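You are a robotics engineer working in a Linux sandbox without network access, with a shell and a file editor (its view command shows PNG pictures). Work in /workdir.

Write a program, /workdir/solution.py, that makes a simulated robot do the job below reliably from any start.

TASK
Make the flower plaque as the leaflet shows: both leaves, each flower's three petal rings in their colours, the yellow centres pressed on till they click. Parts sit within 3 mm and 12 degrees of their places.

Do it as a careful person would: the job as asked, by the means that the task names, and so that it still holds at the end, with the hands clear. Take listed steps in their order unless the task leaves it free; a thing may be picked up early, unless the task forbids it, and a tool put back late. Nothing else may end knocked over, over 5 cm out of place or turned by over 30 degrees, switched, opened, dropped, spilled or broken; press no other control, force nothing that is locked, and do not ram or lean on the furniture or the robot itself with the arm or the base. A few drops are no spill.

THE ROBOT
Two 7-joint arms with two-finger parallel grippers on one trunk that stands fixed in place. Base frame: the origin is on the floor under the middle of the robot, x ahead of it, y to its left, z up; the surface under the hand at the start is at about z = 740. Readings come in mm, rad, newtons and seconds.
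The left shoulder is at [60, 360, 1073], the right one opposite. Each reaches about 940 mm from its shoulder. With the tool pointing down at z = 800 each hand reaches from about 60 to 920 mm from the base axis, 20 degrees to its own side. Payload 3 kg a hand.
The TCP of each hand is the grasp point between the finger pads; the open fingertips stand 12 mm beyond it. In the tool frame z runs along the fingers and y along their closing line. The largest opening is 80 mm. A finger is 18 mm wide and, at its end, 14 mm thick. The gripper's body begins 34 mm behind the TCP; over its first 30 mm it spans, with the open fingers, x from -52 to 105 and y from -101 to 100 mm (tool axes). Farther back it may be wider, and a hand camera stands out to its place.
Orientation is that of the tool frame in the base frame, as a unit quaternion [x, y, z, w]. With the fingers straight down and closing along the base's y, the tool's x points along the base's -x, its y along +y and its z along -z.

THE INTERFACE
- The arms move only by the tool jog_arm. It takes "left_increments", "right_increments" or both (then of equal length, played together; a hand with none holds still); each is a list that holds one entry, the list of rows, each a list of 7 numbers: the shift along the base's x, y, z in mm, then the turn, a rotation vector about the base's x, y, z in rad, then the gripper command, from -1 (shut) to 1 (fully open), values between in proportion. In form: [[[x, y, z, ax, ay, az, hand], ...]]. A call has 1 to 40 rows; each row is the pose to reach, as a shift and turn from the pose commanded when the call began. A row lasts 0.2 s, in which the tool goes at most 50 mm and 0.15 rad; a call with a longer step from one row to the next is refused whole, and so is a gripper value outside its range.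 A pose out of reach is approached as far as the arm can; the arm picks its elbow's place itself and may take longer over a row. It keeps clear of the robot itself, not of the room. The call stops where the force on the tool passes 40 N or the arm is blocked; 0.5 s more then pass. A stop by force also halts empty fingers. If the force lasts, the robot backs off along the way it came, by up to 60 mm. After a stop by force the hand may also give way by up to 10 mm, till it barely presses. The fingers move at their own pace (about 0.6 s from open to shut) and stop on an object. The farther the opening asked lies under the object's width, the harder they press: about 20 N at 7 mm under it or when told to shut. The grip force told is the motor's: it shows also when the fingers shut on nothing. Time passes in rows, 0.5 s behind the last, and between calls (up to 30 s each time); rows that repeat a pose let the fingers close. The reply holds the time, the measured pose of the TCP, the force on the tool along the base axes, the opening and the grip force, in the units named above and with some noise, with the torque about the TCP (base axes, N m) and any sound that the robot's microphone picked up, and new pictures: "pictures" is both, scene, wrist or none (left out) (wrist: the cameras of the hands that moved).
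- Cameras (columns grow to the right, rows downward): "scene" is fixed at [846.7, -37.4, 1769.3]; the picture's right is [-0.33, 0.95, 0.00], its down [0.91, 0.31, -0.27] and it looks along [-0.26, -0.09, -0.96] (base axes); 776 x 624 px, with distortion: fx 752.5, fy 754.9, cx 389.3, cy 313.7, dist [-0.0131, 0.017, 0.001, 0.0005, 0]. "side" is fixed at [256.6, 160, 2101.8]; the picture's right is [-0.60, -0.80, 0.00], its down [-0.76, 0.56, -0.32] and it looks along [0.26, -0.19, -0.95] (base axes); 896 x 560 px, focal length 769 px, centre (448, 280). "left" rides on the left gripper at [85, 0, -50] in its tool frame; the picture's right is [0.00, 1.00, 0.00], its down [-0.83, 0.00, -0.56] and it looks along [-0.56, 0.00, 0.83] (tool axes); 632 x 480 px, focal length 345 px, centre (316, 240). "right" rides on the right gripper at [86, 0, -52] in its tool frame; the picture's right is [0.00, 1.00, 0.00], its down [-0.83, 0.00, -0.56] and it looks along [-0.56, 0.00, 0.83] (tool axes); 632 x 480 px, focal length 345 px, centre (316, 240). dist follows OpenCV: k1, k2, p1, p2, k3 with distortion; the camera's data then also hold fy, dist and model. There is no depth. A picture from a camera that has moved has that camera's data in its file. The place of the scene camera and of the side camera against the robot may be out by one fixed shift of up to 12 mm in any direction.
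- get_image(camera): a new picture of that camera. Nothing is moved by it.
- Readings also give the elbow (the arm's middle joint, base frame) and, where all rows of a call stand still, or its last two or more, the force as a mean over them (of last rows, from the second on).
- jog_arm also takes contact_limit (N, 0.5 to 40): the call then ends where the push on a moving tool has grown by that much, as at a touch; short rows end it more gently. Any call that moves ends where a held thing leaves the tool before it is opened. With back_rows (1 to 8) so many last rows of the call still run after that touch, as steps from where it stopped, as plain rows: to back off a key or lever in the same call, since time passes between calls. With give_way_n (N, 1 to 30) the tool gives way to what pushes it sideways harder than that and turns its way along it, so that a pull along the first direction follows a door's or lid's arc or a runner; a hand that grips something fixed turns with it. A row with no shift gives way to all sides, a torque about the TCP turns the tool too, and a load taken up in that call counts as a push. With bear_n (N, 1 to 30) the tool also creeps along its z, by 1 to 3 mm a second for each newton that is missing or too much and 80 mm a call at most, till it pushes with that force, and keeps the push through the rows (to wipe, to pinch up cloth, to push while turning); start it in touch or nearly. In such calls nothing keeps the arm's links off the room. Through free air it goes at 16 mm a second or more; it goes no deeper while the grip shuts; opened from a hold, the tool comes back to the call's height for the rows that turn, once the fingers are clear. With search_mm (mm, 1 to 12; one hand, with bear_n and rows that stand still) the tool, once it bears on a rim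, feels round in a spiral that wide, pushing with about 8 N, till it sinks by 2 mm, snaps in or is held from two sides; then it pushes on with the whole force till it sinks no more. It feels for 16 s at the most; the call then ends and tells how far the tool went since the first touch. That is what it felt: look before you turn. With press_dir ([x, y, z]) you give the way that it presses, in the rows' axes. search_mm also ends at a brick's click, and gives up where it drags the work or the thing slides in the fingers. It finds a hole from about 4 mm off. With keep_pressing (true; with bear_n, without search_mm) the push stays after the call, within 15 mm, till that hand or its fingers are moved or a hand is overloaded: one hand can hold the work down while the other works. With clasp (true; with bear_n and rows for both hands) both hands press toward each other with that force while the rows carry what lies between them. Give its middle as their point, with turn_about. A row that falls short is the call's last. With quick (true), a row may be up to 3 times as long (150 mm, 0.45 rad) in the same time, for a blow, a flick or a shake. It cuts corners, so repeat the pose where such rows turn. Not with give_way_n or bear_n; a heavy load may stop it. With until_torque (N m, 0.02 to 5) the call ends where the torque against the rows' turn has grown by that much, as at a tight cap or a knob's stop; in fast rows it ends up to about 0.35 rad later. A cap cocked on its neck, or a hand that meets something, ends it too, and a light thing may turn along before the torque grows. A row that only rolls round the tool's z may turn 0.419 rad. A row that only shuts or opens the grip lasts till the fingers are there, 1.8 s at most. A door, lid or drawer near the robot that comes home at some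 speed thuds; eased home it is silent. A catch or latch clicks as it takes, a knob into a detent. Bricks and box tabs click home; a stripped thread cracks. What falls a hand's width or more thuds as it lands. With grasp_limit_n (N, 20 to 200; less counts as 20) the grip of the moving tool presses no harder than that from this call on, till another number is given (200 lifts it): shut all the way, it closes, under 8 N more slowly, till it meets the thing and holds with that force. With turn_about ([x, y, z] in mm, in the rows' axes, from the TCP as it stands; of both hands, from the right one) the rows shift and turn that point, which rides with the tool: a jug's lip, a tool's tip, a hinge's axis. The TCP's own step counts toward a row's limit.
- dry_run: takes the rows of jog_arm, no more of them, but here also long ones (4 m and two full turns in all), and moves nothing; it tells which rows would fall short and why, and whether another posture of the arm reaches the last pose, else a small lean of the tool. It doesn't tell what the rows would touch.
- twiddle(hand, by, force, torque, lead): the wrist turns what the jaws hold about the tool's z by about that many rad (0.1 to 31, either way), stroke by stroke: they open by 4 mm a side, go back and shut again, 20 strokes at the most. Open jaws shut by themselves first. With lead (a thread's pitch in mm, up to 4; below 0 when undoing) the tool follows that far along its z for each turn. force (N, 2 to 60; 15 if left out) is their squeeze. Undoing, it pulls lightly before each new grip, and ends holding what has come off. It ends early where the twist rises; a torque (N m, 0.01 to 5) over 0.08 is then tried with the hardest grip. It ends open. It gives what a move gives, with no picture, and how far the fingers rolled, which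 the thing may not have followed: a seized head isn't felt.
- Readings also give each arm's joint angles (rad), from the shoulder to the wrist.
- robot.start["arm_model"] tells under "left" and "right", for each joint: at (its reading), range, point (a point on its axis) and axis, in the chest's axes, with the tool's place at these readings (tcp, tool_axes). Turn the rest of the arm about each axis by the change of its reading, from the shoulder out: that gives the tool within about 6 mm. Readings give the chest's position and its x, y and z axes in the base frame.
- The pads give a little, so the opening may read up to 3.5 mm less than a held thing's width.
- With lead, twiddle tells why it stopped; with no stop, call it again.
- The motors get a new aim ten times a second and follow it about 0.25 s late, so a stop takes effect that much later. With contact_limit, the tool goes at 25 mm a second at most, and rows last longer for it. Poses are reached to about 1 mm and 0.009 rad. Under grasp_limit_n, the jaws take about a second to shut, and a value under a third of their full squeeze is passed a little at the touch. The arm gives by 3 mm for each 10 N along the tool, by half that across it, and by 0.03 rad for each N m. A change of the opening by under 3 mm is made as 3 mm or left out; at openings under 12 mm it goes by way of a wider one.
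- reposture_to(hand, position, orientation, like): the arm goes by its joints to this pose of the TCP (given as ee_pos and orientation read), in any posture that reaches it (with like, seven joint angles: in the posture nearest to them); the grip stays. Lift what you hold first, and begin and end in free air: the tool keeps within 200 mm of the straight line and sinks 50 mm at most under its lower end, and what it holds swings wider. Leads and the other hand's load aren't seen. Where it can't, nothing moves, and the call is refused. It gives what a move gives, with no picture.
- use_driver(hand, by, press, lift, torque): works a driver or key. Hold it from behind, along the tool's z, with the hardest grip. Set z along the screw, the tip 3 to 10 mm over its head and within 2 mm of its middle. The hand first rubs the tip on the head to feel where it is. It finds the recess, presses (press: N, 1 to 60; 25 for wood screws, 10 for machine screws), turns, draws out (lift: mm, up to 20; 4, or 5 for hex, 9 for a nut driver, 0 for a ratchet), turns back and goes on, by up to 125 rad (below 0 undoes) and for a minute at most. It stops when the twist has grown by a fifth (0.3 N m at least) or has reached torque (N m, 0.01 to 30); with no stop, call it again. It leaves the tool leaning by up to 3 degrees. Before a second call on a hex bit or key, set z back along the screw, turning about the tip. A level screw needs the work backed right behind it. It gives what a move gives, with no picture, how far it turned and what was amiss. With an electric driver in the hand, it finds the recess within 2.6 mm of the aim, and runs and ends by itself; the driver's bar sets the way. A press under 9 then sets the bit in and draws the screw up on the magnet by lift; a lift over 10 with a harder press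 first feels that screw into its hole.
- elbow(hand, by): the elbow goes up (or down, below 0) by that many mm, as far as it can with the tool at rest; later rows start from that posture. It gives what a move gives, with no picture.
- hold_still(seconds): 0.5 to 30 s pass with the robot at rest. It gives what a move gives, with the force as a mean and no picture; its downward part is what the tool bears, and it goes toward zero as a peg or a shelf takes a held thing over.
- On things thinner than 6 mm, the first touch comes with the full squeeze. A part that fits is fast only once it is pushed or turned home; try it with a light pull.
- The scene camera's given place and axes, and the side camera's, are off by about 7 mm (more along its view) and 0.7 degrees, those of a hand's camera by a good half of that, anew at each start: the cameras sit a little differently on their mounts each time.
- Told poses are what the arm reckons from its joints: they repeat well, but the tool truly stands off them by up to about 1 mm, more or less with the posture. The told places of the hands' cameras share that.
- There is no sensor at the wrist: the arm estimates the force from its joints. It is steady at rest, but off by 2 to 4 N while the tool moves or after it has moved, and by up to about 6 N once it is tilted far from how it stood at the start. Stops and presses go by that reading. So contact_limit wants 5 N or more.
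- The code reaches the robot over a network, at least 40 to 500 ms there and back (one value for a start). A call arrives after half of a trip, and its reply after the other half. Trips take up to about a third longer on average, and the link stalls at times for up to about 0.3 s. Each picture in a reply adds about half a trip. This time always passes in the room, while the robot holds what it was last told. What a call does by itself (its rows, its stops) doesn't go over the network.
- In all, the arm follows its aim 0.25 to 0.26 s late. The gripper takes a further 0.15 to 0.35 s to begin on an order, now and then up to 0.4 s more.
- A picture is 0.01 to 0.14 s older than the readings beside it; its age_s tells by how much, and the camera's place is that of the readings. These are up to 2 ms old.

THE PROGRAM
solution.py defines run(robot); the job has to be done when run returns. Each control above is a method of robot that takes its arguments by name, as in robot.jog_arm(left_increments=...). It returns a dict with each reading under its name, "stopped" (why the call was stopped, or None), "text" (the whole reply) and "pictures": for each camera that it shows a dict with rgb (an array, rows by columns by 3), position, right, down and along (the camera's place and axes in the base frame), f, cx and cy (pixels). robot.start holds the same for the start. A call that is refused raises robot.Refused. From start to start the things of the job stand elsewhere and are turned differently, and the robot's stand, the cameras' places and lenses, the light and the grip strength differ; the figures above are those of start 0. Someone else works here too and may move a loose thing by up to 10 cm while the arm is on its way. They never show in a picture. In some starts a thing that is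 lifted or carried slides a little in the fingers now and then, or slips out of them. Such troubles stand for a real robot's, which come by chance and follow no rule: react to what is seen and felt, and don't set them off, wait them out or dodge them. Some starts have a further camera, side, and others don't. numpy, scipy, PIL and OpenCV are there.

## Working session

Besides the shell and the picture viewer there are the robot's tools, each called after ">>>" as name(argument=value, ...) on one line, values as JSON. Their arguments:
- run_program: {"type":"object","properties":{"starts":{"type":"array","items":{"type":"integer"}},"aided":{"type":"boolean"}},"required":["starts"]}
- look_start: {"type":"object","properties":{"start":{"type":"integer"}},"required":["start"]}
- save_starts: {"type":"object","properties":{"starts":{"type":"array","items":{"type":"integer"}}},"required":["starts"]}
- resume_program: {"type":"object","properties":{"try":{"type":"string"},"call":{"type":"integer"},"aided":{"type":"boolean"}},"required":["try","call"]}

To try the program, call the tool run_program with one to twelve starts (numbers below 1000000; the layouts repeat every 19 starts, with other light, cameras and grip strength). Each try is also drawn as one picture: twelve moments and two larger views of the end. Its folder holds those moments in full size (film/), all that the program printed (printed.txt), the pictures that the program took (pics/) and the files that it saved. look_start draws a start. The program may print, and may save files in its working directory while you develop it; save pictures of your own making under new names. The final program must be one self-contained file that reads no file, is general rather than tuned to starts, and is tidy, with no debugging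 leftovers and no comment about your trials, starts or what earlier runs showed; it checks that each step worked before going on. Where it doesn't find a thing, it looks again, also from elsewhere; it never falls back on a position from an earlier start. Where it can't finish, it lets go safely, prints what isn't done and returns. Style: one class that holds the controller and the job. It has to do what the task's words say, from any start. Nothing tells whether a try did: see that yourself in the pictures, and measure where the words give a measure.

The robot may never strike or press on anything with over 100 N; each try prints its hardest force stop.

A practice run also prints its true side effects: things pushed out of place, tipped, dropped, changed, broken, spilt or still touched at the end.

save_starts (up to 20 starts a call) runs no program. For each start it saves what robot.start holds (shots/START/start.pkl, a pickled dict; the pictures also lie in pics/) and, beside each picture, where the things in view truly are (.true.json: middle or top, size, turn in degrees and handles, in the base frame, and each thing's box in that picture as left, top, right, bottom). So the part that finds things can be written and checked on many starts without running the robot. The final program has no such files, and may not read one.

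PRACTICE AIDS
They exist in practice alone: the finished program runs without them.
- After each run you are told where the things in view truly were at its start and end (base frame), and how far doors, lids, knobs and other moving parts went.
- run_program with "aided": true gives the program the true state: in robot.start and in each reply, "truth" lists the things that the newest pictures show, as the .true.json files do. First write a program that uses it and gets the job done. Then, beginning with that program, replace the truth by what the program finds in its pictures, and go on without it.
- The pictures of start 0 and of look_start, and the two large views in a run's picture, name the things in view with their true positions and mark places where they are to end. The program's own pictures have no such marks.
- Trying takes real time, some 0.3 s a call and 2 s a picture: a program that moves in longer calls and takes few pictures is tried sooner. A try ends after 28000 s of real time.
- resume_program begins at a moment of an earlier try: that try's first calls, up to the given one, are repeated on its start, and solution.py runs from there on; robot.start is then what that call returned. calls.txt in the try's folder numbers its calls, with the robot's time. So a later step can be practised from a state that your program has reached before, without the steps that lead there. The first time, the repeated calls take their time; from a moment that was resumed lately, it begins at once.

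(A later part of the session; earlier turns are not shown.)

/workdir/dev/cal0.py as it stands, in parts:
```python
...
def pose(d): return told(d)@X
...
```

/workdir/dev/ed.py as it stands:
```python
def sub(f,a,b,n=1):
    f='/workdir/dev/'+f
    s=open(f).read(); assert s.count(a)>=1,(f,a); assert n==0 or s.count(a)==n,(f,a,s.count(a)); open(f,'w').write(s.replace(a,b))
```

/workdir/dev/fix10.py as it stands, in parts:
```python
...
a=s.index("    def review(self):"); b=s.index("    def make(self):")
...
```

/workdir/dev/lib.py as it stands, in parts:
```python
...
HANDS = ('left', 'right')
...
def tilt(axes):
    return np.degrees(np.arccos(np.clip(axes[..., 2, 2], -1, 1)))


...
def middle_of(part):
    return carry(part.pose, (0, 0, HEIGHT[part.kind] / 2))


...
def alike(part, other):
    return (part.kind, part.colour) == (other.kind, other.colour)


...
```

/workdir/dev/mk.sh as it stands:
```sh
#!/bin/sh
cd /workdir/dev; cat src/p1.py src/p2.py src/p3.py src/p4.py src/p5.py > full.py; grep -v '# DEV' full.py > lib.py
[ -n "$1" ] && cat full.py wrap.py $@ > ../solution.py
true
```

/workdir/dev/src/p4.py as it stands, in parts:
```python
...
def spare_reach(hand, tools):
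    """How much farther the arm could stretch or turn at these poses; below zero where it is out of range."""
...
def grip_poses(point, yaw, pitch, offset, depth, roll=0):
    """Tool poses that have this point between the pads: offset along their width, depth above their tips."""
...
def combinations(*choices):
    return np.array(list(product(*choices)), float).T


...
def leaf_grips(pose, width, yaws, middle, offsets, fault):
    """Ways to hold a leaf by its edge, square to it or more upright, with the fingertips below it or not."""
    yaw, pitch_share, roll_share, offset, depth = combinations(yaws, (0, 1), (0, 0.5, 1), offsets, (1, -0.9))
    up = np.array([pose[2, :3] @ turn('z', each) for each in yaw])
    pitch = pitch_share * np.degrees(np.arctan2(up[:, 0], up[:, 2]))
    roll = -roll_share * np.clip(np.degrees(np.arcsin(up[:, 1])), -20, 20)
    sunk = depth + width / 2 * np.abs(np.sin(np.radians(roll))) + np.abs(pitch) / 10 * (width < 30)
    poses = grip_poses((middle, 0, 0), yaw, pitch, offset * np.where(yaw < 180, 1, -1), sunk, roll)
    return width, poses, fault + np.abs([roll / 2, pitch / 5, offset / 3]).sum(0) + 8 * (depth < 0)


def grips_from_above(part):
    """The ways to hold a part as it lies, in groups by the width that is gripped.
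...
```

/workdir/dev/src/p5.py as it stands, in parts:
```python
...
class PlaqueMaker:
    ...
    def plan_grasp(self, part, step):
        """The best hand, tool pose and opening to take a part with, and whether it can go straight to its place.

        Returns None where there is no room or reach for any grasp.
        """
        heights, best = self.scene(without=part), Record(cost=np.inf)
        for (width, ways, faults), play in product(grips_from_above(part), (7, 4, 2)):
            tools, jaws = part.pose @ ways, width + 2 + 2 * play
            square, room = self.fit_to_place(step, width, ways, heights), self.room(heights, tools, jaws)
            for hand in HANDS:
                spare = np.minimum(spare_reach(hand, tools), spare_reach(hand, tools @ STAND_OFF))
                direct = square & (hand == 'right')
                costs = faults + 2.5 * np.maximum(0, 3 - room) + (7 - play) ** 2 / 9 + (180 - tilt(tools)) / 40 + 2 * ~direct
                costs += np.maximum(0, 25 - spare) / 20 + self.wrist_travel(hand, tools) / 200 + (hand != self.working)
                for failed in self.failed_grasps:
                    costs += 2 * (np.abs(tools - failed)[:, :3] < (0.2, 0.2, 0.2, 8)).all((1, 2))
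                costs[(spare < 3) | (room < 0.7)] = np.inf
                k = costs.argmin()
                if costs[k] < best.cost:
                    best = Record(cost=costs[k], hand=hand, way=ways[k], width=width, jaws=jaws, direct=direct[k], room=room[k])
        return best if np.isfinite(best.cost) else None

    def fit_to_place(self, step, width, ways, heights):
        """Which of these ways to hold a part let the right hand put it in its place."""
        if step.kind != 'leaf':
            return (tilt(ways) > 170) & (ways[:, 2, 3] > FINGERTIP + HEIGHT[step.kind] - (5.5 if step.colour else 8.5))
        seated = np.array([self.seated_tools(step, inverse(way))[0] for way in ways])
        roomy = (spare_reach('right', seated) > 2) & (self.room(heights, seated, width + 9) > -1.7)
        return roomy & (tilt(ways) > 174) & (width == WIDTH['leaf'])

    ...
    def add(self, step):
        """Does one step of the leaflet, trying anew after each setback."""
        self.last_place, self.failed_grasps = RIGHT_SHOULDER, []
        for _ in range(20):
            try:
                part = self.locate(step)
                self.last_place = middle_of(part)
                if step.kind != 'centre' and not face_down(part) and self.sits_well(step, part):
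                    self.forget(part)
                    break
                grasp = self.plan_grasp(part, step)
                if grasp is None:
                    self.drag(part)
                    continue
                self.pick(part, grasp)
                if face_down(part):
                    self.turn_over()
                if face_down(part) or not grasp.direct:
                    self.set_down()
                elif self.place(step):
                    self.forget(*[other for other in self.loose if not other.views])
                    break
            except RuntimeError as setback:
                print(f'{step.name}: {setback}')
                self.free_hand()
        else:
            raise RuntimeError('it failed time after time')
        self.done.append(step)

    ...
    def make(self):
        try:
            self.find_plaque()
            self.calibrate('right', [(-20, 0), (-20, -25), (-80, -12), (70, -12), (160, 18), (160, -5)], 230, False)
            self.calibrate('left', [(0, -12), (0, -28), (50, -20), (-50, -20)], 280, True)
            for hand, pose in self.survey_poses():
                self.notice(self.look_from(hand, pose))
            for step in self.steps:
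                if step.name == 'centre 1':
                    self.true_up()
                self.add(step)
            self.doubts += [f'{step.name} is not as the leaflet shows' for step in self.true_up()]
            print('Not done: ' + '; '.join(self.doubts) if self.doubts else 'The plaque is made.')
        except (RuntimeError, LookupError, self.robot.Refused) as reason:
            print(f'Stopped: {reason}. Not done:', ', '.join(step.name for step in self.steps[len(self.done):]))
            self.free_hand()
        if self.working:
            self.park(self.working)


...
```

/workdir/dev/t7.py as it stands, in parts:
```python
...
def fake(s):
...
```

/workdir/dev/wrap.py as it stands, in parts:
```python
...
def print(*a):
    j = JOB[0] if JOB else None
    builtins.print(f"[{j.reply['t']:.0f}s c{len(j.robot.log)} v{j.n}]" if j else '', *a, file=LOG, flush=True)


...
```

```bash
cd /workdir/dev; cat src/p2.py src/p3.py
```

```text
# ------------------------------------------------------------------------------------ seeing the plaque
def stitches():
    """The stitches round the plaque's border, without those that a corner or the eyelet cuts."""
    corners = np.vstack([STITCH_LINE, STITCH_LINE[:1]])
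    ends = np.r_[0, np.cumsum(norm(np.diff(corners, axis=0)))]
    lengths = np.delete(0.72 + 6.0005 * np.arange(107), [0, 16, 53, 57, 61, 62, 66, 67, 71])
    return np.c_[np.interp(lengths, ends, corners[:, 0]), np.interp(lengths, ends, corners[:, 1]), 0 * lengths]


STITCHES = stitches()


def stitch_pixels(view):
    """The middles of the small pale marks on warm ground in a picture."""
    red, blue = view.image[..., 0], view.image[..., 2]
    ground = cv2.morphologyEx(blue, cv2.MORPH_OPEN, disc(9))
    rise = blue - ground
    peak = cv2.dilate(rise, disc(9))
    warm = cv2.blur(red, (9, 9)) > 1.15 * cv2.blur(blue, (9, 9))
    crest = np.maximum(rise - 0.68 * peak, 0) * ((peak > 0.17 * ground) & (peak > 9) & warm)
    count, labels = cv2.connectedComponents((crest > 0).astype(np.uint8))
    return np.reshape(center_of_mass(crest, labels, np.arange(1, count)), (-1, 2))[:, ::-1]


def spot_plaque(view, z):
    """A rough pose of the plaque: the orange slab of its size with the grey board round it."""
    step = 3
    ground = grid(np.arange(300, 1000, step), np.arange(-650, 500, step), z)
    warmth = np.log((view.image[..., 0] + 5) / (view.image[..., 2] + 5))
    inside = sample(np.ones_like(warmth), project(view, ground), cv2.BORDER_CONSTANT) > 0.99
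    warmth = sample(warmth, project(view, ground))
    warmth = np.where(inside, np.clip(warmth, *np.percentile(warmth[inside], [8, 99])), np.median(warmth[inside]))
    offsets = grid(*[np.arange(-56, 57) * step] * 2)
    best = Record(score=-np.inf)
    for yaw in range(-130, -49, 4):
        beyond = (np.abs(offsets @ turn('z', yaw))[..., :2] - PLAQUE_HALF).max(-1)
        slab, rim = beyond < -4, (beyond > 6) & (beyond < 26)
        scores = cv2.filter2D(warmth.astype(np.float32), -1, slab / slab.sum() - rim / rim.sum())
        if scores.max() > best.score:
            place = ground.reshape(-1, 3)[scores.argmax()]
            best = Record(score=scores.max(), pose=frame(place, turn('z', yaw)))
    return best.pose if best.score > 0.25 else None


def align_stitches(view, marks, plaque):
    """Of the poses within 2 cm of a rough one, that which lays the most stitches on marks."""
    best = Record(votes=-1)
    for rise in np.arange(-13.5, 13.6, 1.5):
        level = shifted(plaque, UP * rise)
        flat = carry(inverse(level), on_level(view, marks, level[2, 3]))[:, :2]
        flat = flat[(np.abs(flat) < PLAQUE_HALF + 25).all(1)]
        for yaw in np.arange(-3.5, 3.6, 0.5):
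            offsets = (flat[:, None] - (STITCHES @ turn('z', yaw).T)[:, :2]).reshape(-1, 2)
            cells = np.round(offsets[np.abs(offsets).max(1) < 24] + 24).astype(int)
            votes = np.bincount(cells[:, 1] * 49 + cells[:, 0], minlength=49 * 49).reshape(49, 49)
            votes = cv2.GaussianBlur(votes.astype(np.float32), (3, 3), 0.8)
            if votes.max() > best.votes:
                y, x = divmod(votes.argmax(), 49)
                best = Record(votes=votes.max(), pose=level @ frame((x - 24, y - 24, 0), turn('z', yaw)))
    return best.pose


def fit_plaque(view, plaque, rough=False):
    """The plaque's pose from its stitches in one picture, or None. Unless rough, it starts within 2 mm."""
    marks = stitch_pixels(view)
    if len(marks) < 14:
        return None
    start = plaque = align_stitches(view, marks, plaque) if rough else plaque
    weights = np.zeros(6) if rough else np.array([0.25, 0.25, 0.6, 140, 140, 30])
    for reach in (2.6, 1.2, 0.6):
        points = carry(plaque, STITCHES)
        gaps, nearest = cKDTree(marks).query(project(view, points))
        near = gaps * norm(points - view.camera[:3, 3]) / view.focal < reach
        if near.sum() < (40 if rough else 12):
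            return None

        def errors(step):
            missed = project(view, carry(nudged(start, step), STITCHES[near])) - marks[nearest[near]]
            return np.r_[missed.ravel(), step * weights]

        plaque = nudged(start, least_squares(errors, np.zeros(6), loss='soft_l1', f_scale=0.2).x)
    return plaque


def fit_mount(views, sightings, mount, plaque, plaque_known):
    """The camera's pose on its hand, and the plaque's, that make all sightings of the plaque agree."""
    in_camera = [inverse(view.camera) @ seen for view, seen in zip(views, sightings)]
    plaque_weights = [2, 2, 2, 500, 500, 500] if plaque_known else [0, 0, 0.1, 200, 200, 0]

    def errors(steps):
        camera, place = nudged(mount, steps[:6]), nudged(plaque, steps[6:])
        gaps = [difference(view.tool @ camera @ seen, place) * [4, 4, 4, 600, 600, 1000]
                for view, seen in zip(views, in_camera)]
        return np.r_[np.ravel(gaps), steps[:6] * [0.2, 0.2, 0.2, 100, 100, 100], steps[6:] * plaque_weights]

    steps = least_squares(errors, np.zeros(12), loss='soft_l1', f_scale=2).x
    return nudged(mount, steps[:6]), nudged(plaque, steps[6:])


# ------------------------------------------------------------------------------------- seeing the parts
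def circle(radius, z, count, x=0):
    """Points and tangents of a level circle."""
    angles = np.arange(count) * 2 * np.pi / count
    outward = np.c_[np.cos(angles), np.sin(angles), 0 * angles]
    return radius * outward + (x, 0, z), np.cross(UP, outward)


def joined(*curves):
    return tuple(np.concatenate(lists) for lists in zip(*curves))


@lru_cache
def rim(kind):
    """Points and tangents along the upper edge of a leaf, or of a ring's six petals."""
    if kind == 'leaf':
        half = np.c_[np.arange(-32, 33, 2), LEAF_HALF_WIDTHS, np.full(33, HEIGHT['leaf'])]
        points, tangents = half[1:-1], unit(half[2:] - half[:-2])
        return joined((points, tangents), (points * (1, -1, 1), tangents * (-1, 1, 1)))
    half = np.array(PETAL_RIMS[kind])
    curve = CubicSpline(np.linspace(0, 1, 13), np.vstack([half, half[-2::-1] * (1, -1, 1)]))
    steps = np.linspace(0.02, 0.98, 25)
    steps = steps[norm(curve(steps)[:, :2]) > HUB_RADIUS + 0.8]
    return joined(*[(curve(steps) @ turn('z', a).T, unit(curve(steps, 1)) @ turn('z', a).T) for a in range(0, 360, 60)])


def centre_outline(eye):
    """The edges that a flower centre shows: a cylinder with a hole below and a chamfer above."""
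    radius, height, shoulder, top_radius = RADIUS['centre'], HEIGHT['centre'], 11.3, 5.5
    outward, tangents = circle(1, 0, 32)
    foot, waist, top = (outward * r + UP * z for r, z in ((radius, 0.7), (radius, shoulder), (top_radius, height)))
    wall_seen = ((eye - foot) * outward).sum(1) > 0
    chamfer_seen = ((eye - top) * (outward * (height - shoulder) + UP * (radius - top_radius))).sum(1) > 0
    curves = [(points[seen], tangents[seen]) for points, seen in (
        (foot, wall_seen | (eye[2] < 0)), (waist, wall_seen != chamfer_seen), (top, chamfer_seen | (eye[2] > height)))]
    if eye[2] < -0.3 * norm(eye):
        curves.append(circle(3, 0.7, 12))
    if norm(eye[:2]) > 0.25 * norm(eye):
        for side in -1, 1:
            angle = np.arctan2(eye[1], eye[0]) + side * np.arccos(radius / norm(eye[:2]))
            line = np.outer(np.linspace(1, shoulder - 1, 8), UP) + radius * np.array([np.cos(angle), np.sin(angle), 0])
            curves.append((line, np.tile(UP, (8, 1))))
    return joined(*curves)


def outline(kind, eye):
    """Points and tangents of the edges that a part shows to an eye, all in the part's frame."""
    if kind == 'centre':
        return centre_outline(eye)
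    if kind == 'leaf':
        points, tangents = rim(kind)
        wall_seen = ((eye - points) * np.cross(UP, tangents)).sum(1) > 0
        holes = [circle(2.1, HEIGHT['leaf'], 8, x) for x in (-PIN_OFFSET, PIN_OFFSET)]
        return joined((points - np.outer(wall_seen, 1.5 * UP), tangents), *holes)
    face = HUB_HEIGHT * (eye[2] > 0)
    return joined(rim(kind), circle(HUB_RADIUS, face, 30), circle(HOLE_RADIUS, face, 12))


def in_sight(view, points):
    """Which points lie in the picture and not behind a finger."""
    pixels = project(view, points)
    seen = ((pixels > 3) & (pixels < np.array(view.image.shape[1::-1]) - 4)).all(-1)
    eye, ends = carry(inverse(view.tool), view.camera[:3, 3]), carry(inverse(view.tool), points)
    for side in -1, 1:
        box = np.array([[-11, side * (view.jaws / 2 - 0.3), -45], [11, side * (view.jaws / 2 + 26), 13.5]])
        first, second = ((corner - eye) / (ends - eye + 1e-9) for corner in box)
        seen &= np.minimum(first, second).max(-1) > np.minimum(np.maximum(first, second).min(-1), 1)
    return seen


def find_edges(view, pixels, normals, reach):
    """For each pixel the offset along its normal to the likeliest edge within reach, and that edge's contrast."""
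    offsets = np.arange(-round(reach) - 2, round(reach) + 2.1, 0.5)
    across = normals[:, ::-1] * (1, -1)
    line = pixels[:, None] + offsets[:, None] * normals[:, None]
    light = np.mean([sample(view.image, line + k * across[:, None]) ** 2 for k in (-1, 0, 1)], 0)
    level = np.sqrt(light.mean((1, 2)))[:, None] + 4
    slope, offsets = norm(light[:, 2:] - light[:, :-2]) / (4 * level ** 1.5), offsets[2:-2]
    before, middle, after = slope[:, :-2], slope[:, 1:-1], slope[:, 2:]
    merit = np.sqrt(middle) * ((middle >= before) & (middle >= after)) * np.exp(-0.5 * (offsets / reach) ** 2)
    best = np.arange(len(pixels)), merit.argmax(1)
    fraction = 0.25 * (before - after)[best] / np.minimum((before - 2 * middle + after)[best], -1e-4)
    return offsets[best[1]] + np.clip(fraction, -0.5, 0.5), middle[best] * (merit[best] > 0)


def edge_errors(kind, view, pose, reach):
    """How far (mm) the picture's edges lie off the outline, how that changes with the pose, and their clearness."""
    points, tangents = outline(kind, carry(inverse(pose), view.camera[:3, 3]))
    points, tangents = carry(pose, points), tangents @ pose[:3, :3].T
    seen = in_sight(view, points)
    if seen.sum() < 8:
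        return np.zeros(0), np.zeros((0, 6)), np.zeros(0), 0.0
    points, tangents = points[seen], tangents[seen]
    outward = unit(np.cross(tangents, points - view.camera[:3, 3]))
    pixels = project(view, points)
    normals = unit(project(view, points + 0.01 * tangents) - pixels)[:, ::-1] * (1, -1)
    scale = ((project(view, points + 0.01 * outward) - pixels) * normals).sum(1) * 100
    offsets, contrast = find_edges(view, pixels, normals, max(1.2, reach * np.median(np.abs(scale))))
    slopes = np.c_[outward, np.cross(points - pose[:3, 3], outward)]
    return offsets / scale, slopes, np.clip((contrast - 0.1) / 0.35, 0, 1), seen.mean()


def fit_part(kind, views, pose, firmness, expected=None, reaches=(2.5, 1.8, 1.2, 0.8, 0.6, 0.5)):
    """Draws a part's outline onto the edges in the views, held to the expected pose by the given stiffness.

    The match is the share of the visible outline that then lies on an edge.
    """
    expected = pose if expected is None else expected
    for reach in reaches:
        errors, slopes, clearness = joined(*[edge_errors(kind, view, pose, reach)[:3] for view in views])
        step = np.zeros(6)
        for _ in range(3):
            weights = clearness / (1 + ((errors - slopes @ step) / (0.45 * reach)) ** 2) / 0.5 ** 2
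            step = np.linalg.solve(slopes.T * weights @ slopes + firmness,
                                   slopes.T * weights @ errors + firmness @ difference(expected, pose))
        pose = nudged(pose, step)
    last = [edge_errors(kind, view, pose, 0.5) for view in views]
    errors, _, clearness = joined(*[each[:3] for each in last])
    match = (clearness * np.exp(-0.5 * (errors / 0.35) ** 2)).sum() / max(len(errors), 1)
    return Record(kind=kind, colour=None, pose=pose, match=match, shown=max(each[3] for each in last), views=views)


def tint(view, points):
    """Median log ratios of red and of blue to green at those of these points that are in sight."""
    colours = np.log(sample(view.image, project(view, points)[None])[0] + 4)
    seen = in_sight(view, points)
    return np.median((colours[:, ::2] - colours[:, 1:2])[seen if seen.any() else ...], 0)


def petal_colour(part):
    middles = np.array(PETAL_RIMS[part.kind])[2:5] * (1, 0.3, 1)
    points = np.concatenate([middles * (1, side, 1) @ turn('z', a) for a in range(0, 360, 60) for side in (-1, 1)])
    red, blue = np.mean([tint(view, carry(part.pose, points)) for view in part.views], 0)
    if red + blue < 0.14:
        return 'cream'
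    return 'purple' if blue > 0.65 * red else 'pink'


@lru_cache
def ring_templates(kind, flipped):
    """Orientations that a ring may lie in, and for each its outline about the upper mouth of its hole."""
    leans = [(0, 0)] + [(lean, toward) for lean, count in ((15, 6), (28, 10), (41, 14))
                        for toward in np.arange(count) * 360 / count]
    axes = np.array([turn('z', toward) @ turn('y', lean) @ turn('z', yaw - toward) @ turn('x', 180 * flipped)
                     for lean, toward in leans for yaw in range(0, 60, 5)])
    face = 0 if flipped else HUB_HEIGHT
    points, tangents = (each[::2] for each in joined(rim(kind), circle(HUB_RADIUS, face, 24)))
    return axes, np.float32((points - UP * face) @ axes.swapaxes(1, 2)), np.float32(tangents @ axes.swapaxes(1, 2))


def ring_at(view, hole, flipped):
    """The ring, face up or down, that best explains the edges round a dark spot, taken to be the hole in its hub."""
    sight = hole - view.camera[:3, 3]
    right = unit(np.cross(sight, view.camera[:3, 1]))
    plane = np.array([right, unit(np.cross(sight, right))])
    patch = sample(view.image, project(view, hole + grid(*[np.arange(-36, 36.1, 0.5)] * 2)[..., :2] @ plane))
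    dy, dx = np.gradient(np.sqrt(np.maximum(cv2.GaussianBlur(patch, (0, 0), 0.8), 0) + 4), axis=(0, 1))
    grain = np.dstack([(dx * dx - dy * dy).sum(2), 2 * (dx * dy).sum(2)]) / ((dx * dx + dy * dy).sum(2)[..., None] + 0.03)
    grain = cv2.GaussianBlur(grain.astype(np.float32), (0, 0), 1.2)
    guesses = []
    for kind in RINGS:
        axes, points, tangents = ring_templates(kind, flipped)
        nearer = 1 + points @ np.float32(sight / (sight @ sight))
        found = sample(grain, 72 + 2 * (points @ np.float32(plane.T)) / nearer[..., None])
        x, y = np.moveaxis(unit(tangents @ np.float32(plane.T)), -1, 0)
        scores = (found[..., 0] * (y * y - x * x) - found[..., 1] * 2 * x * y).mean(1)
        guesses += [(scores[k], kind, axes[k]) for k in np.argsort(-scores)[:3]]
    guesses.sort(key=lambda guess: -guess[0])
    face = 0 if flipped else HUB_HEIGHT
    fits = [fit_part(kind, [view], frame(hole - face * axes[:, 2], axes), stiffness(10, 10, 2, 15, 15, 15))
            for score, kind, axes in guesses[:4] if score > max(0.22, 0.7 * guesses[0][0])]
    return max(fits, key=lambda fit: fit.match, default=None)


def centre_at(view, middles):
    """The flower centre, standing or lying, that best fits a yellow patch whose middle is one of these."""
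    stances = [np.eye(3), turn('y', 180)] + [turn('z', yaw) @ turn('y', 90) for yaw in range(0, 360, 30)]
    poses = [frame(middle - axes[:, 2] * HEIGHT['centre'] / 2, axes) for axes in stances for middle in middles]
    fits = [fit_part('centre', [view], pose, resting(1), reaches=(3, 2, 1.2, 0.8, 0.5)) for pose in poses]
    return max(fits, key=lambda fit: fit.match + 0.05 * (tilt(fit.pose) < 10))


def leaf_at(view, middles, direction):
    poses = [frame(middle, turn('z', direction + flip)) @ frame((3, 0, -HEIGHT['leaf']))
             for flip in (0, 180) for middle in middles]
    return max((fit_part('leaf', [view], pose, resting(3, 8)) for pose in poses), key=lambda fit: fit.match)


def leaf_between(view, stem_hole, tip_hole):
    x, y, _ = tip_hole - stem_hole
    pose = frame((stem_hole + tip_hole) / 2 - UP * HEIGHT['leaf'], turn('z', np.degrees(np.arctan2(y, x))))
    return fit_part('leaf', [view], pose, resting(3, 8))


def resting(height_spread, tilt_spread=1):
    """The stiffness that keeps a part's height and tilt as they are, and lets it slide and turn."""
    return stiffness(20, 20, height_spread, tilt_spread, tilt_spread, 30)


def blobs(mask, least, most):
    count, labels, boxes, _ = cv2.connectedComponentsWithStats(mask.astype(np.uint8))
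    return [np.argwhere(labels == k) for k in range(1, count) if least <= boxes[k, 4] <= most]


def dark_spots(light, warmth):
    """The cells of each small dark spot in warm surroundings, the darkest first."""
    light = cv2.GaussianBlur(light, (0, 0), 0.6)
    around = [np.roll(light, step, (0, 1)) for step in np.round(circle(4.6, 0, 10)[0][:, :2]).astype(int)]
    depth = (np.sort(around, 0)[1] - light) * (cv2.blur(warmth, (9, 9)) > 0.15)
    spots = np.argwhere((depth > 0.2) & (depth == cv2.dilate(depth, np.ones((7, 7)))))
    for row, column in sorted(spots, key=lambda spot: -depth[tuple(spot)])[:50]:
        corner = np.maximum([row - 3, column - 3], 0)
        yield np.argwhere(depth[corner[0]:row + 4, corner[1]:column + 4] > 0.5 * depth[row, column]) + corner


def slant(view, pose):
    """The angle between a part's axis and the line of sight."""
    return np.degrees(np.arccos(abs(unit(view.camera[:3, 3] - pose[:3, 3]) @ pose[:3, 2])))


def middle_of(part):
    return carry(part.pose, (0, 0, HEIGHT[part.kind] / 2))


def fit_jointly(sightings, views):
    """The part fitted to all views at once, beginning at its single sightings and where their lines of sight cross."""
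    kind, middles = sightings[0].kind, [middle_of(each) for each in sightings]
    sights = [unit(middle - each.views[0].camera[:3, 3]) for middle, each in zip(middles, sightings)]
    across = [1.001 * np.eye(3) - np.outer(sight, sight) for sight in sights]
    crossing = np.linalg.solve(sum(across), sum(weight @ middle for weight, middle in zip(across, middles)))
    poses = [shifted(each.pose, share * (crossing - middle_of(each))) for each in sightings for share in (0, 1)]
    if kind == 'centre':
        poses += [pose @ shifted(OVER, UP * HEIGHT[kind]) for pose in poses]
    return max((fit_part(kind, views, pose, stiffness(9, 9, 9, 20, 20, 20)) for pose in poses), key=lambda fit: fit.match)


def face_down(part):
    """Whether a ring or a leaf lies upside down. A leaf's outline is the same either way, but its back is pale."""
    if part.kind == 'leaf':
        return tint(part.views[-1], carry(part.pose, rim('leaf')[0] * (0.8, 0.6, 1)))[0] > -0.05
    return part.kind in RINGS and tilt(part.pose) > 90


def alike(part, other):
    return (part.kind, part.colour) == (other.kind, other.colour)


def trust(part):
    """How much a sighting counts: a good match from close by counts most."""
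    return part.match - min((norm(view.camera[:3, 3] - part.pose[:3, 3]) for view in part.views), default=400) / 1000


def convincing(part):
    if part.kind == 'centre':
        return part.shown > 0.9 and part.match > 0.4
    return part.shown > 0.8 and part.match > 0.55 and slant(part.views[0], part.pose) < 63


def find_parts(view, board, box, heights, known):
    """The parts that a view shows on these heights, in a box of the board's frame and outside the known point sets."""
    ground = carry(board, grid(*[np.arange(middle - half, middle + half) for middle, half in zip(*box)], BOARD_TOP + 6))
    top = np.maximum(sample(view.image, project(view, ground), cv2.BORDER_CONSTANT), 0) + 4
    red, green, blue = np.log(top).transpose(2, 0, 1)
    unknown = np.ones(view.image.shape[:2], np.uint8)
    for points in known:
        cv2.fillConvexPoly(unknown, cv2.convexHull(np.int32(np.clip(project(view, points), -3000, 3000))), 0)
    unknown = cv2.erode(sample(unknown, project(view, ground)), disc(5)) > 0
    parts = []

    def places(cells, above):
        """Where a patch may be, if it is so far above one of the surfaces that lie about there."""
        place = ground[cells[:, 0], cells[:, 1]].mean(0)
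        if slant(view, frame(place)) > 58 or not in_sight(view, place[None])[0]:
            return []
        levels = np.unique(np.round(height_at(heights, carry(inverse(board), place) + circle(13, 0, 8)[0]) / 4) * 4)
        return [on_level(view, project(view, place), board[2, 3] + level + above) for level in levels if level <= 20]

    spots = []
    for cells in dark_spots((red + green) / 2, (red - blue) * unknown):
        holes = [np.mean(found, 0) for above in (HUB_HEIGHT + 1, HEIGHT['medium']) if (found := places(cells, above))]
        if holes and all(norm(part.pose[:2, 3] - holes[0][:2]) > 0.8 * RADIUS[part.kind] for part in parts):
            rings = [ring_at(view, hole, flipped) for flipped, hole in enumerate(holes)]
            rings = [ring for ring in rings if ring and convincing(ring)]
            if rings:
                parts.append(max(rings, key=lambda ring: ring.match - out_of_level(ring.pose) / 300))
                parts[-1].colour = petal_colour(parts[-1])
            else:
                spots.append(holes[0])
    backs = [leaf_between(view, *pair) for pair in product(spots, repeat=2) if abs(norm(pair[1] - pair[0]) - 2 * PIN_OFFSET) < 3]
    parts += [leaf for leaf in backs if leaf.match > 0.7 and face_down(leaf)]
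    yellow = np.uint8(unknown & (green - blue > 0.85) & (red - green > -0.05) & (red - green < 0.6))
    for cells in blobs(cv2.morphologyEx(yellow, cv2.MORPH_OPEN, disc(7)), 80, 600):
        if middles := places(cells, RADIUS['centre']):
            parts.append(centre_at(view, middles))
    leafy = np.uint8(unknown & (green - red > 0.15) & (green - blue > 0.25))
    for cells in blobs(cv2.morphologyEx(leafy, cv2.MORPH_CLOSE, disc(5)), 600, 2000):
        if middles := places(cells, HEIGHT['leaf'] + 4):
            x, y = np.linalg.eigh(np.cov(ground[cells[:, 0], cells[:, 1], :2].T))[1][:, 1]
            parts.append(leaf_at(view, middles, np.degrees(np.arctan2(y, x))))
    return list(filter(convincing, parts))
```

```bash
cd /workdir/dev; cp -r src src_019; cat > fix11.py <<'EOF'
from ed import sub
sub('src/p4.py','''    """Ways to hold a leaf by its edge, square to it or more upright, with the fingertips below it or not."""
    yaw, pitch_share, roll_share, offset, depth = combinations(yaws, (0, 1), (0, 0.5, 1), offsets, (1, -0.9))
''','''    """Ways to hold a leaf by its edge: square to it, more upright, or leaning for reach; the fingertips below it or not."""
    yaw, pitch_share, roll_share, lean, offset, depth = combinations(
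        yaws, (0, 1), (0, 0.5, 1), (0, -3, 3, -5.5, 5.5), offsets, (1, -0.9))
''')
sub('src/p4.py','''    sunk = depth + width / 2 * np.abs(np.sin(np.radians(roll))) + np.abs(pitch) / 10 * (width < 30)
    poses = grip_poses((middle, 0, 0), yaw, pitch, offset * np.where(yaw < 180, 1, -1), sunk, roll)
    return width, poses, fault + np.abs([roll / 2, pitch / 5, offset / 3]).sum(0) + 8 * (depth < 0)
''','''    sunk = depth + width / 2 * np.sin(np.radians(np.abs(roll) + np.abs(lean) / 3)) + np.abs(pitch) / 10 * (width < 30)
    poses = grip_poses((middle, 0, 0), yaw, pitch, offset * np.where(yaw < 180, 1, -1), sunk, roll + lean)
    return width, poses, fault + np.abs([roll / 2, lean / 2, pitch / 5, offset / 3]).sum(0) + 8 * (depth < 0)
''')
sub('src/p5.py','''        for (width, ways, faults), play in product(grips_from_above(part), (7, 4, 2)):
            tools, jaws = part.pose @ ways, width + 2 + 2 * play
            square, room = self.fit_to_place(step, width, ways, heights), self.room(heights, tools, jaws)
            for hand in HANDS:
                spare''','''        for width, ways, faults in grips_from_above(part):
            tools, square = part.pose @ ways, self.fit_to_place(step, width, ways, heights)
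            rooms = {play: self.room(heights, tools, width + 2 + 2 * play) for play in (7, 4, 2)}
            for (play, room), hand in product(rooms.items(), HANDS):
                spare''')
sub('src/p5.py','''                    best = Record(cost=costs[k], hand=hand, way=ways[k], width=width, jaws=jaws, direct=direct[k], room=room[k])''',
'''                    best = Record(cost=costs[k], hand=hand, way=ways[k], width=width, jaws=width + 2 + 2 * play,
                                  direct=direct[k], room=room[k])''')
EOF
python3 fix11.py; ./mk.sh
cat > t9.py <<'EOF'
from t7 import *
import sys
from multiprocessing import Pool
def one(s):
    j=fake(s); out=[f'== {s} plaque {j.plaque[:2,3].round()}']
    for part in list(j.loose):
        steps=[st for st in j.steps if alike(st,part)]
        for st in steps[:2 if part.kind=='leaf' else 1]:
            t0=time.time(); g=j.plan_grasp(part,st)
            if g is None: out.append(f'  NONE {st.name} {middle_of(part).round()} tilt {tilt(part.pose):.0f}'); continue
            T=part.pose@g.way
            if part.kind=='leaf' and (g.cost>2.5 or not g.direct) or g.cost>8: out.append(f'  {st.name} {middle_of(part).round()} tilt {tilt(part.pose):.0f} {g.hand} cost {g.cost:.1f} direct {g.direct} room {g.room:.1f} rel {180-tilt(g.way):.1f} spare {spare_reach(g.hand,T):.0f} t {time.time()-t0:.1f}')
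    return '\n'.join(out)
if __name__=='__main__':
    with Pool(4) as p:
        for o in p.map(one,range(19)): print(o)
EOF
nproc; python3 t9.py
```

```text
2
== 0 plaque [ 663. -130.]
== 1 plaque [ 613. -180.]
== 2 plaque [ 613. -230.]
  centre 1 [ 514. -594.  747.] tilt 90 right cost 21.4 direct False room 2.4 rel 62.0 spare 25 t 0.2
== 3 plaque [ 663. -130.]
== 4 plaque [ 713. -130.]
  leaf 1 [818. -75. 757.] tilt 0 right cost 4.3 direct True room 3.1 rel 5.5 spare 7 t 1.1
  leaf 2 [818. -75. 757.] tilt 0 right cost 4.2 direct True room 3.1 rel 5.5 spare 7 t 0.4
== 5 plaque [ 613. -180.]
  centre 1 [ 464. -136.  747.] tilt 90 right cost 31.2 direct False room 3.0 rel 90.0 spare 68 t 0.2
== 6 plaque [ 663. -130.]
  centre 1 [ 530. -479.  747.] tilt 90 right cost 19.9 direct False room 1.7 rel 46.0 spare 42 t 0.2
== 7 plaque [ 663. -130.]
== 8 plaque [ 663. -180.]
== 9 plaque [ 663. -180.]
  the small purple ring [ 820. -179.  749.] tilt 41 right cost 8.4 direct False room 3.8 rel 56.0 spare 56 t 0.5
== 10 plaque [ 663. -130.]
== 11 plaque [ 663. -180.]
== 12 plaque [ 713. -230.]
== 13 plaque [ 663. -130.]
== 14 plaque [ 613. -130.]
== 15 plaque [ 613. -130.]
  the small purple ring [770. -18. 749.] tilt 43 right cost 8.4 direct False room 2.2 rel 56.0 spare 37 t 0.5
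== 16 plaque [ 713. -230.]
  the medium cream ring [869.  37. 751.] tilt 40 left cost 10.5 direct False room 2.8 rel 80.0 spare 10 t 0.2
== 17 plaque [ 613. -130.]
== 18 plaque [ 713. -180.]
```

```bash
cd /workdir/dev; cat > fix12.py <<'EOF'
from ed import sub
sub('src/p5.py','''            except RuntimeError as setback:
                print(f'{step.name}: {setback}')
''','''            except (RuntimeError, self.robot.Refused) as setback:
                print(f'{step.name}: {setback}')
''')
sub('src/p5.py','''        except RuntimeError as setback:
            print(f'while setting it down: {setback}')
''','''        except (RuntimeError, self.robot.Refused) as setback:
            print(f'while setting it down: {setback}')
''')
sub('src/p5.py','''        except (RuntimeError, LookupError, self.robot.Refused) as reason:
            print(f'Stopped: {reason}. Not done:', ', '.join(step.name for step in self.steps[len(self.done):]))
''','''        except Exception as reason:
            left = [step.name for step in self.steps[len(self.done):]] or ['the last look over the plaque']
            print(f'Stopped: {reason}. Not done:', '; '.join(self.doubts + left))
''')
EOF
python3 fix12.py; ./mk.sh; python3 -m pyflakes lib.py 2>&1 | head; awk '{ if (length($0)>120) print FILENAME": "NR": "length($0) }' lib.py | wc -l;  awk '{ if (length($0)>125) print NR": "length($0) }' lib.py | tr '\n' ' '
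python3 - <<'EOF'
import re,ast
s=open('/workdir/dev/lib.py').read()
t=ast.parse(s)
names=[]
for n in ast.walk(t):
    if isinstance(n,(ast.FunctionDef,)): names.append(n.name)
for n in t.body:
    if isinstance(n,ast.Assign):
        for x in ast.walk(n.targets[0]):
            if isinstance(x,ast.Name): names.append(x.id)
    if isinstance(n,(ast.Import,ast.ImportFrom)):
        names+=[a.asname or a.name for a in n.names]
print([n for n in names if len(re.findall(r'\b'+n+r'\b',s))<2])
# unused params / locals
for f in ast.walk(t):
    if isinstance(f,ast.FunctionDef):
        loads={x.id for x in ast.walk(f) if isinstance(x,ast.Name) and isinstance(x.ctx,ast.Load)}
        stores={x.id for x in ast.walk(f) if isinstance(x,ast.Name) and isinstance(x.ctx,ast.Store)}|{a.arg for a in f.args.args}
        u=stores-loads-{'_'}
        if u: print(f.name,u)
EOF
ls /workdir/start0/pics; ls /workdir/shots/1003/pics
```

```text
python3.13: No module named pyflakes
27
572: 129 647: 129 1186: 128 1223: 127 1247: 126 1327: 134 ['run', '__init__']
000_left.json
000_left.png
000_right.json
000_right.png
000_scene.json
000_scene.png
000_side.json
000_side.png
000_left.json
000_left.png
000_left.true.json
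000_right.json
000_right.png
000_right.true.json
000_scene.json
000_scene.png
000_scene.true.json
000_side.json
000_side.png
000_side.true.json
```

```bash
cd /workdir/dev; for f in src/p*.py; do awk -v f=$f '{ if (length($0)>120) print f":"NR": "$0 }' $f; done
```

```text
src/p3.py:158:     grain = np.dstack([(dx * dx - dy * dy).sum(2), 2 * (dx * dy).sum(2)]) / ((dx * dx + dy * dy).sum(2)[..., None] + 0.03)
src/p3.py:234:     return max((fit_part(kind, views, pose, stiffness(9, 9, 9, 20, 20, 20)) for pose in poses), key=lambda fit: fit.match)
src/p3.py:289:     backs = [leaf_between(view, *pair) for pair in product(spots, repeat=2) if abs(norm(pair[1] - pair[0]) - 2 * PIN_OFFSET) < 3]
src/p4.py:62:     return np.concatenate([rim(kind)[0][::2], rim(kind)[0][::4] * (1, 1, 0) if kind == 'leaf' else circle(HUB_RADIUS, 0, 12)[0]])
src/p4.py:111:         yaw, pitch, offset, depth = combinations(range(0, 360, 10), range(-80, 81, 8), (-6, -3, 0, 3, 6), (2.5, 4, 6, 8))
src/p4.py:114:         faults = askew / 20 + np.abs(pitch) / 30 + np.abs(offset) / 3 + np.maximum(wanted - depth, 0.3 * (depth - wanted))
src/p4.py:130:     """Ways to hold a leaf by its edge: square to it, more upright, or leaning for reach; the fingertips below it or not."""
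src/p4.py:175:             if (height_at(walls, body + shift) > body[:, 2] + 3).sum() > (height_at(walls, body) > body[:, 2] + 3).sum():
src/p5.py:98:         self.move(hand, shifted(here, UP * max(0, 880 - here[2, 3])), frame((420, 500 * SIDE[hand], 1040), tool_axes(0)))
src/p5.py:110:         things = [*things, *[carry(self.plaque @ step.place, hull(step.kind)) for step in self.done if step is not without]]
src/p5.py:130:             lens, ideal = (np.array([[focal, 0, middle[0]], [0, fy, middle[1]], [0, 0, 1]]) for fy in (picture['fy'], focal))
src/p5.py:203:         known = [carry(self.plaque @ step.place, circle(HUB_RADIUS, HUB_HEIGHT, 8)[0] if step.colour else hull(step.kind))
src/p5.py:304:         poses = [self.viewpoint('right', carry(self.plaque, point), 150, tool_axes(0, pitch), 22) for pitch in (15, 5, -5)]
src/p5.py:329:                 costs = faults + 2.5 * np.maximum(0, 3 - room) + (7 - play) ** 2 / 9 + (180 - tilt(tools)) / 40 + 2 * ~direct
src/p5.py:380:             paths = np.array([[frame(start + self.board[:3, :3] @ shift * k, tool_axes(yaw)) for k in np.linspace(0, 1, 5)]
src/p5.py:401:         meeting = {hand: frame((600, 0, self.board[2, 3] + 150), turn('x', -90 * SIDE[hand]) @ tool_axes(45)) for hand in HANDS}
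src/p5.py:438:         firm, slack = (axes @ stiffness(*spreads) @ axes.T for spreads in ((0.4, 0.3, 0.3, 1.5, 1, 3), (5, 0.3, 5, 3, 15, 10)))
src/p5.py:442:         slid = max((fit_part(held.kind, [view], start, slack, expected) for start in starts), key=lambda each: each.match)
src/p5.py:451:         """Where the held part may be set down: spots, what speaks against each, and the turns that it may have there."""
src/p5.py:460:         free = height_at(cv2.distanceTransform(np.uint8(heights == BOARD_TOP), cv2.DIST_L2, 5), spots) - RADIUS[held.kind]
src/p5.py:463:         costs = norm(spots - self.aim[held.hand][:3, 3]) / 100 + np.maximum(0, 25 - free) / 3 + np.maximum(0, 60 - spare) / 15
src/p5.py:544:             self.move('right', shifted(self.aim['right'], 4 * UP), shifted(seated, UP * (step.peg + 8)), pace=8, rest=2, picture=True)
src/p5.py:573:         fit = max((fit_part(step.kind, [view], place @ frame((0, 0, z), turn('z', yaw)), stiffness(0.5, 0.5, 3, 4, 4, 15),
src/p5.py:574:                             reaches=(1.8, 1.2, 0.8, 0.5)) for yaw in yaws for z in (0, 3.5)), key=lambda each: each.match)
src/p5.py:644:         paths = np.array([place @ frame(axes=turn('z', angle)) @ square_grips(step.kind, step.period) for angle in angles])
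src/p5.py:646:         costs = lifts + self.wrist_travel('right', paths[0]) / 100 + np.maximum(0, 20 - spare_reach('right', paths).min(0))
src/p5.py:662:         """Looks the plaque over and turns back any ring that was knocked round. Returns the steps that are still amiss."""
```

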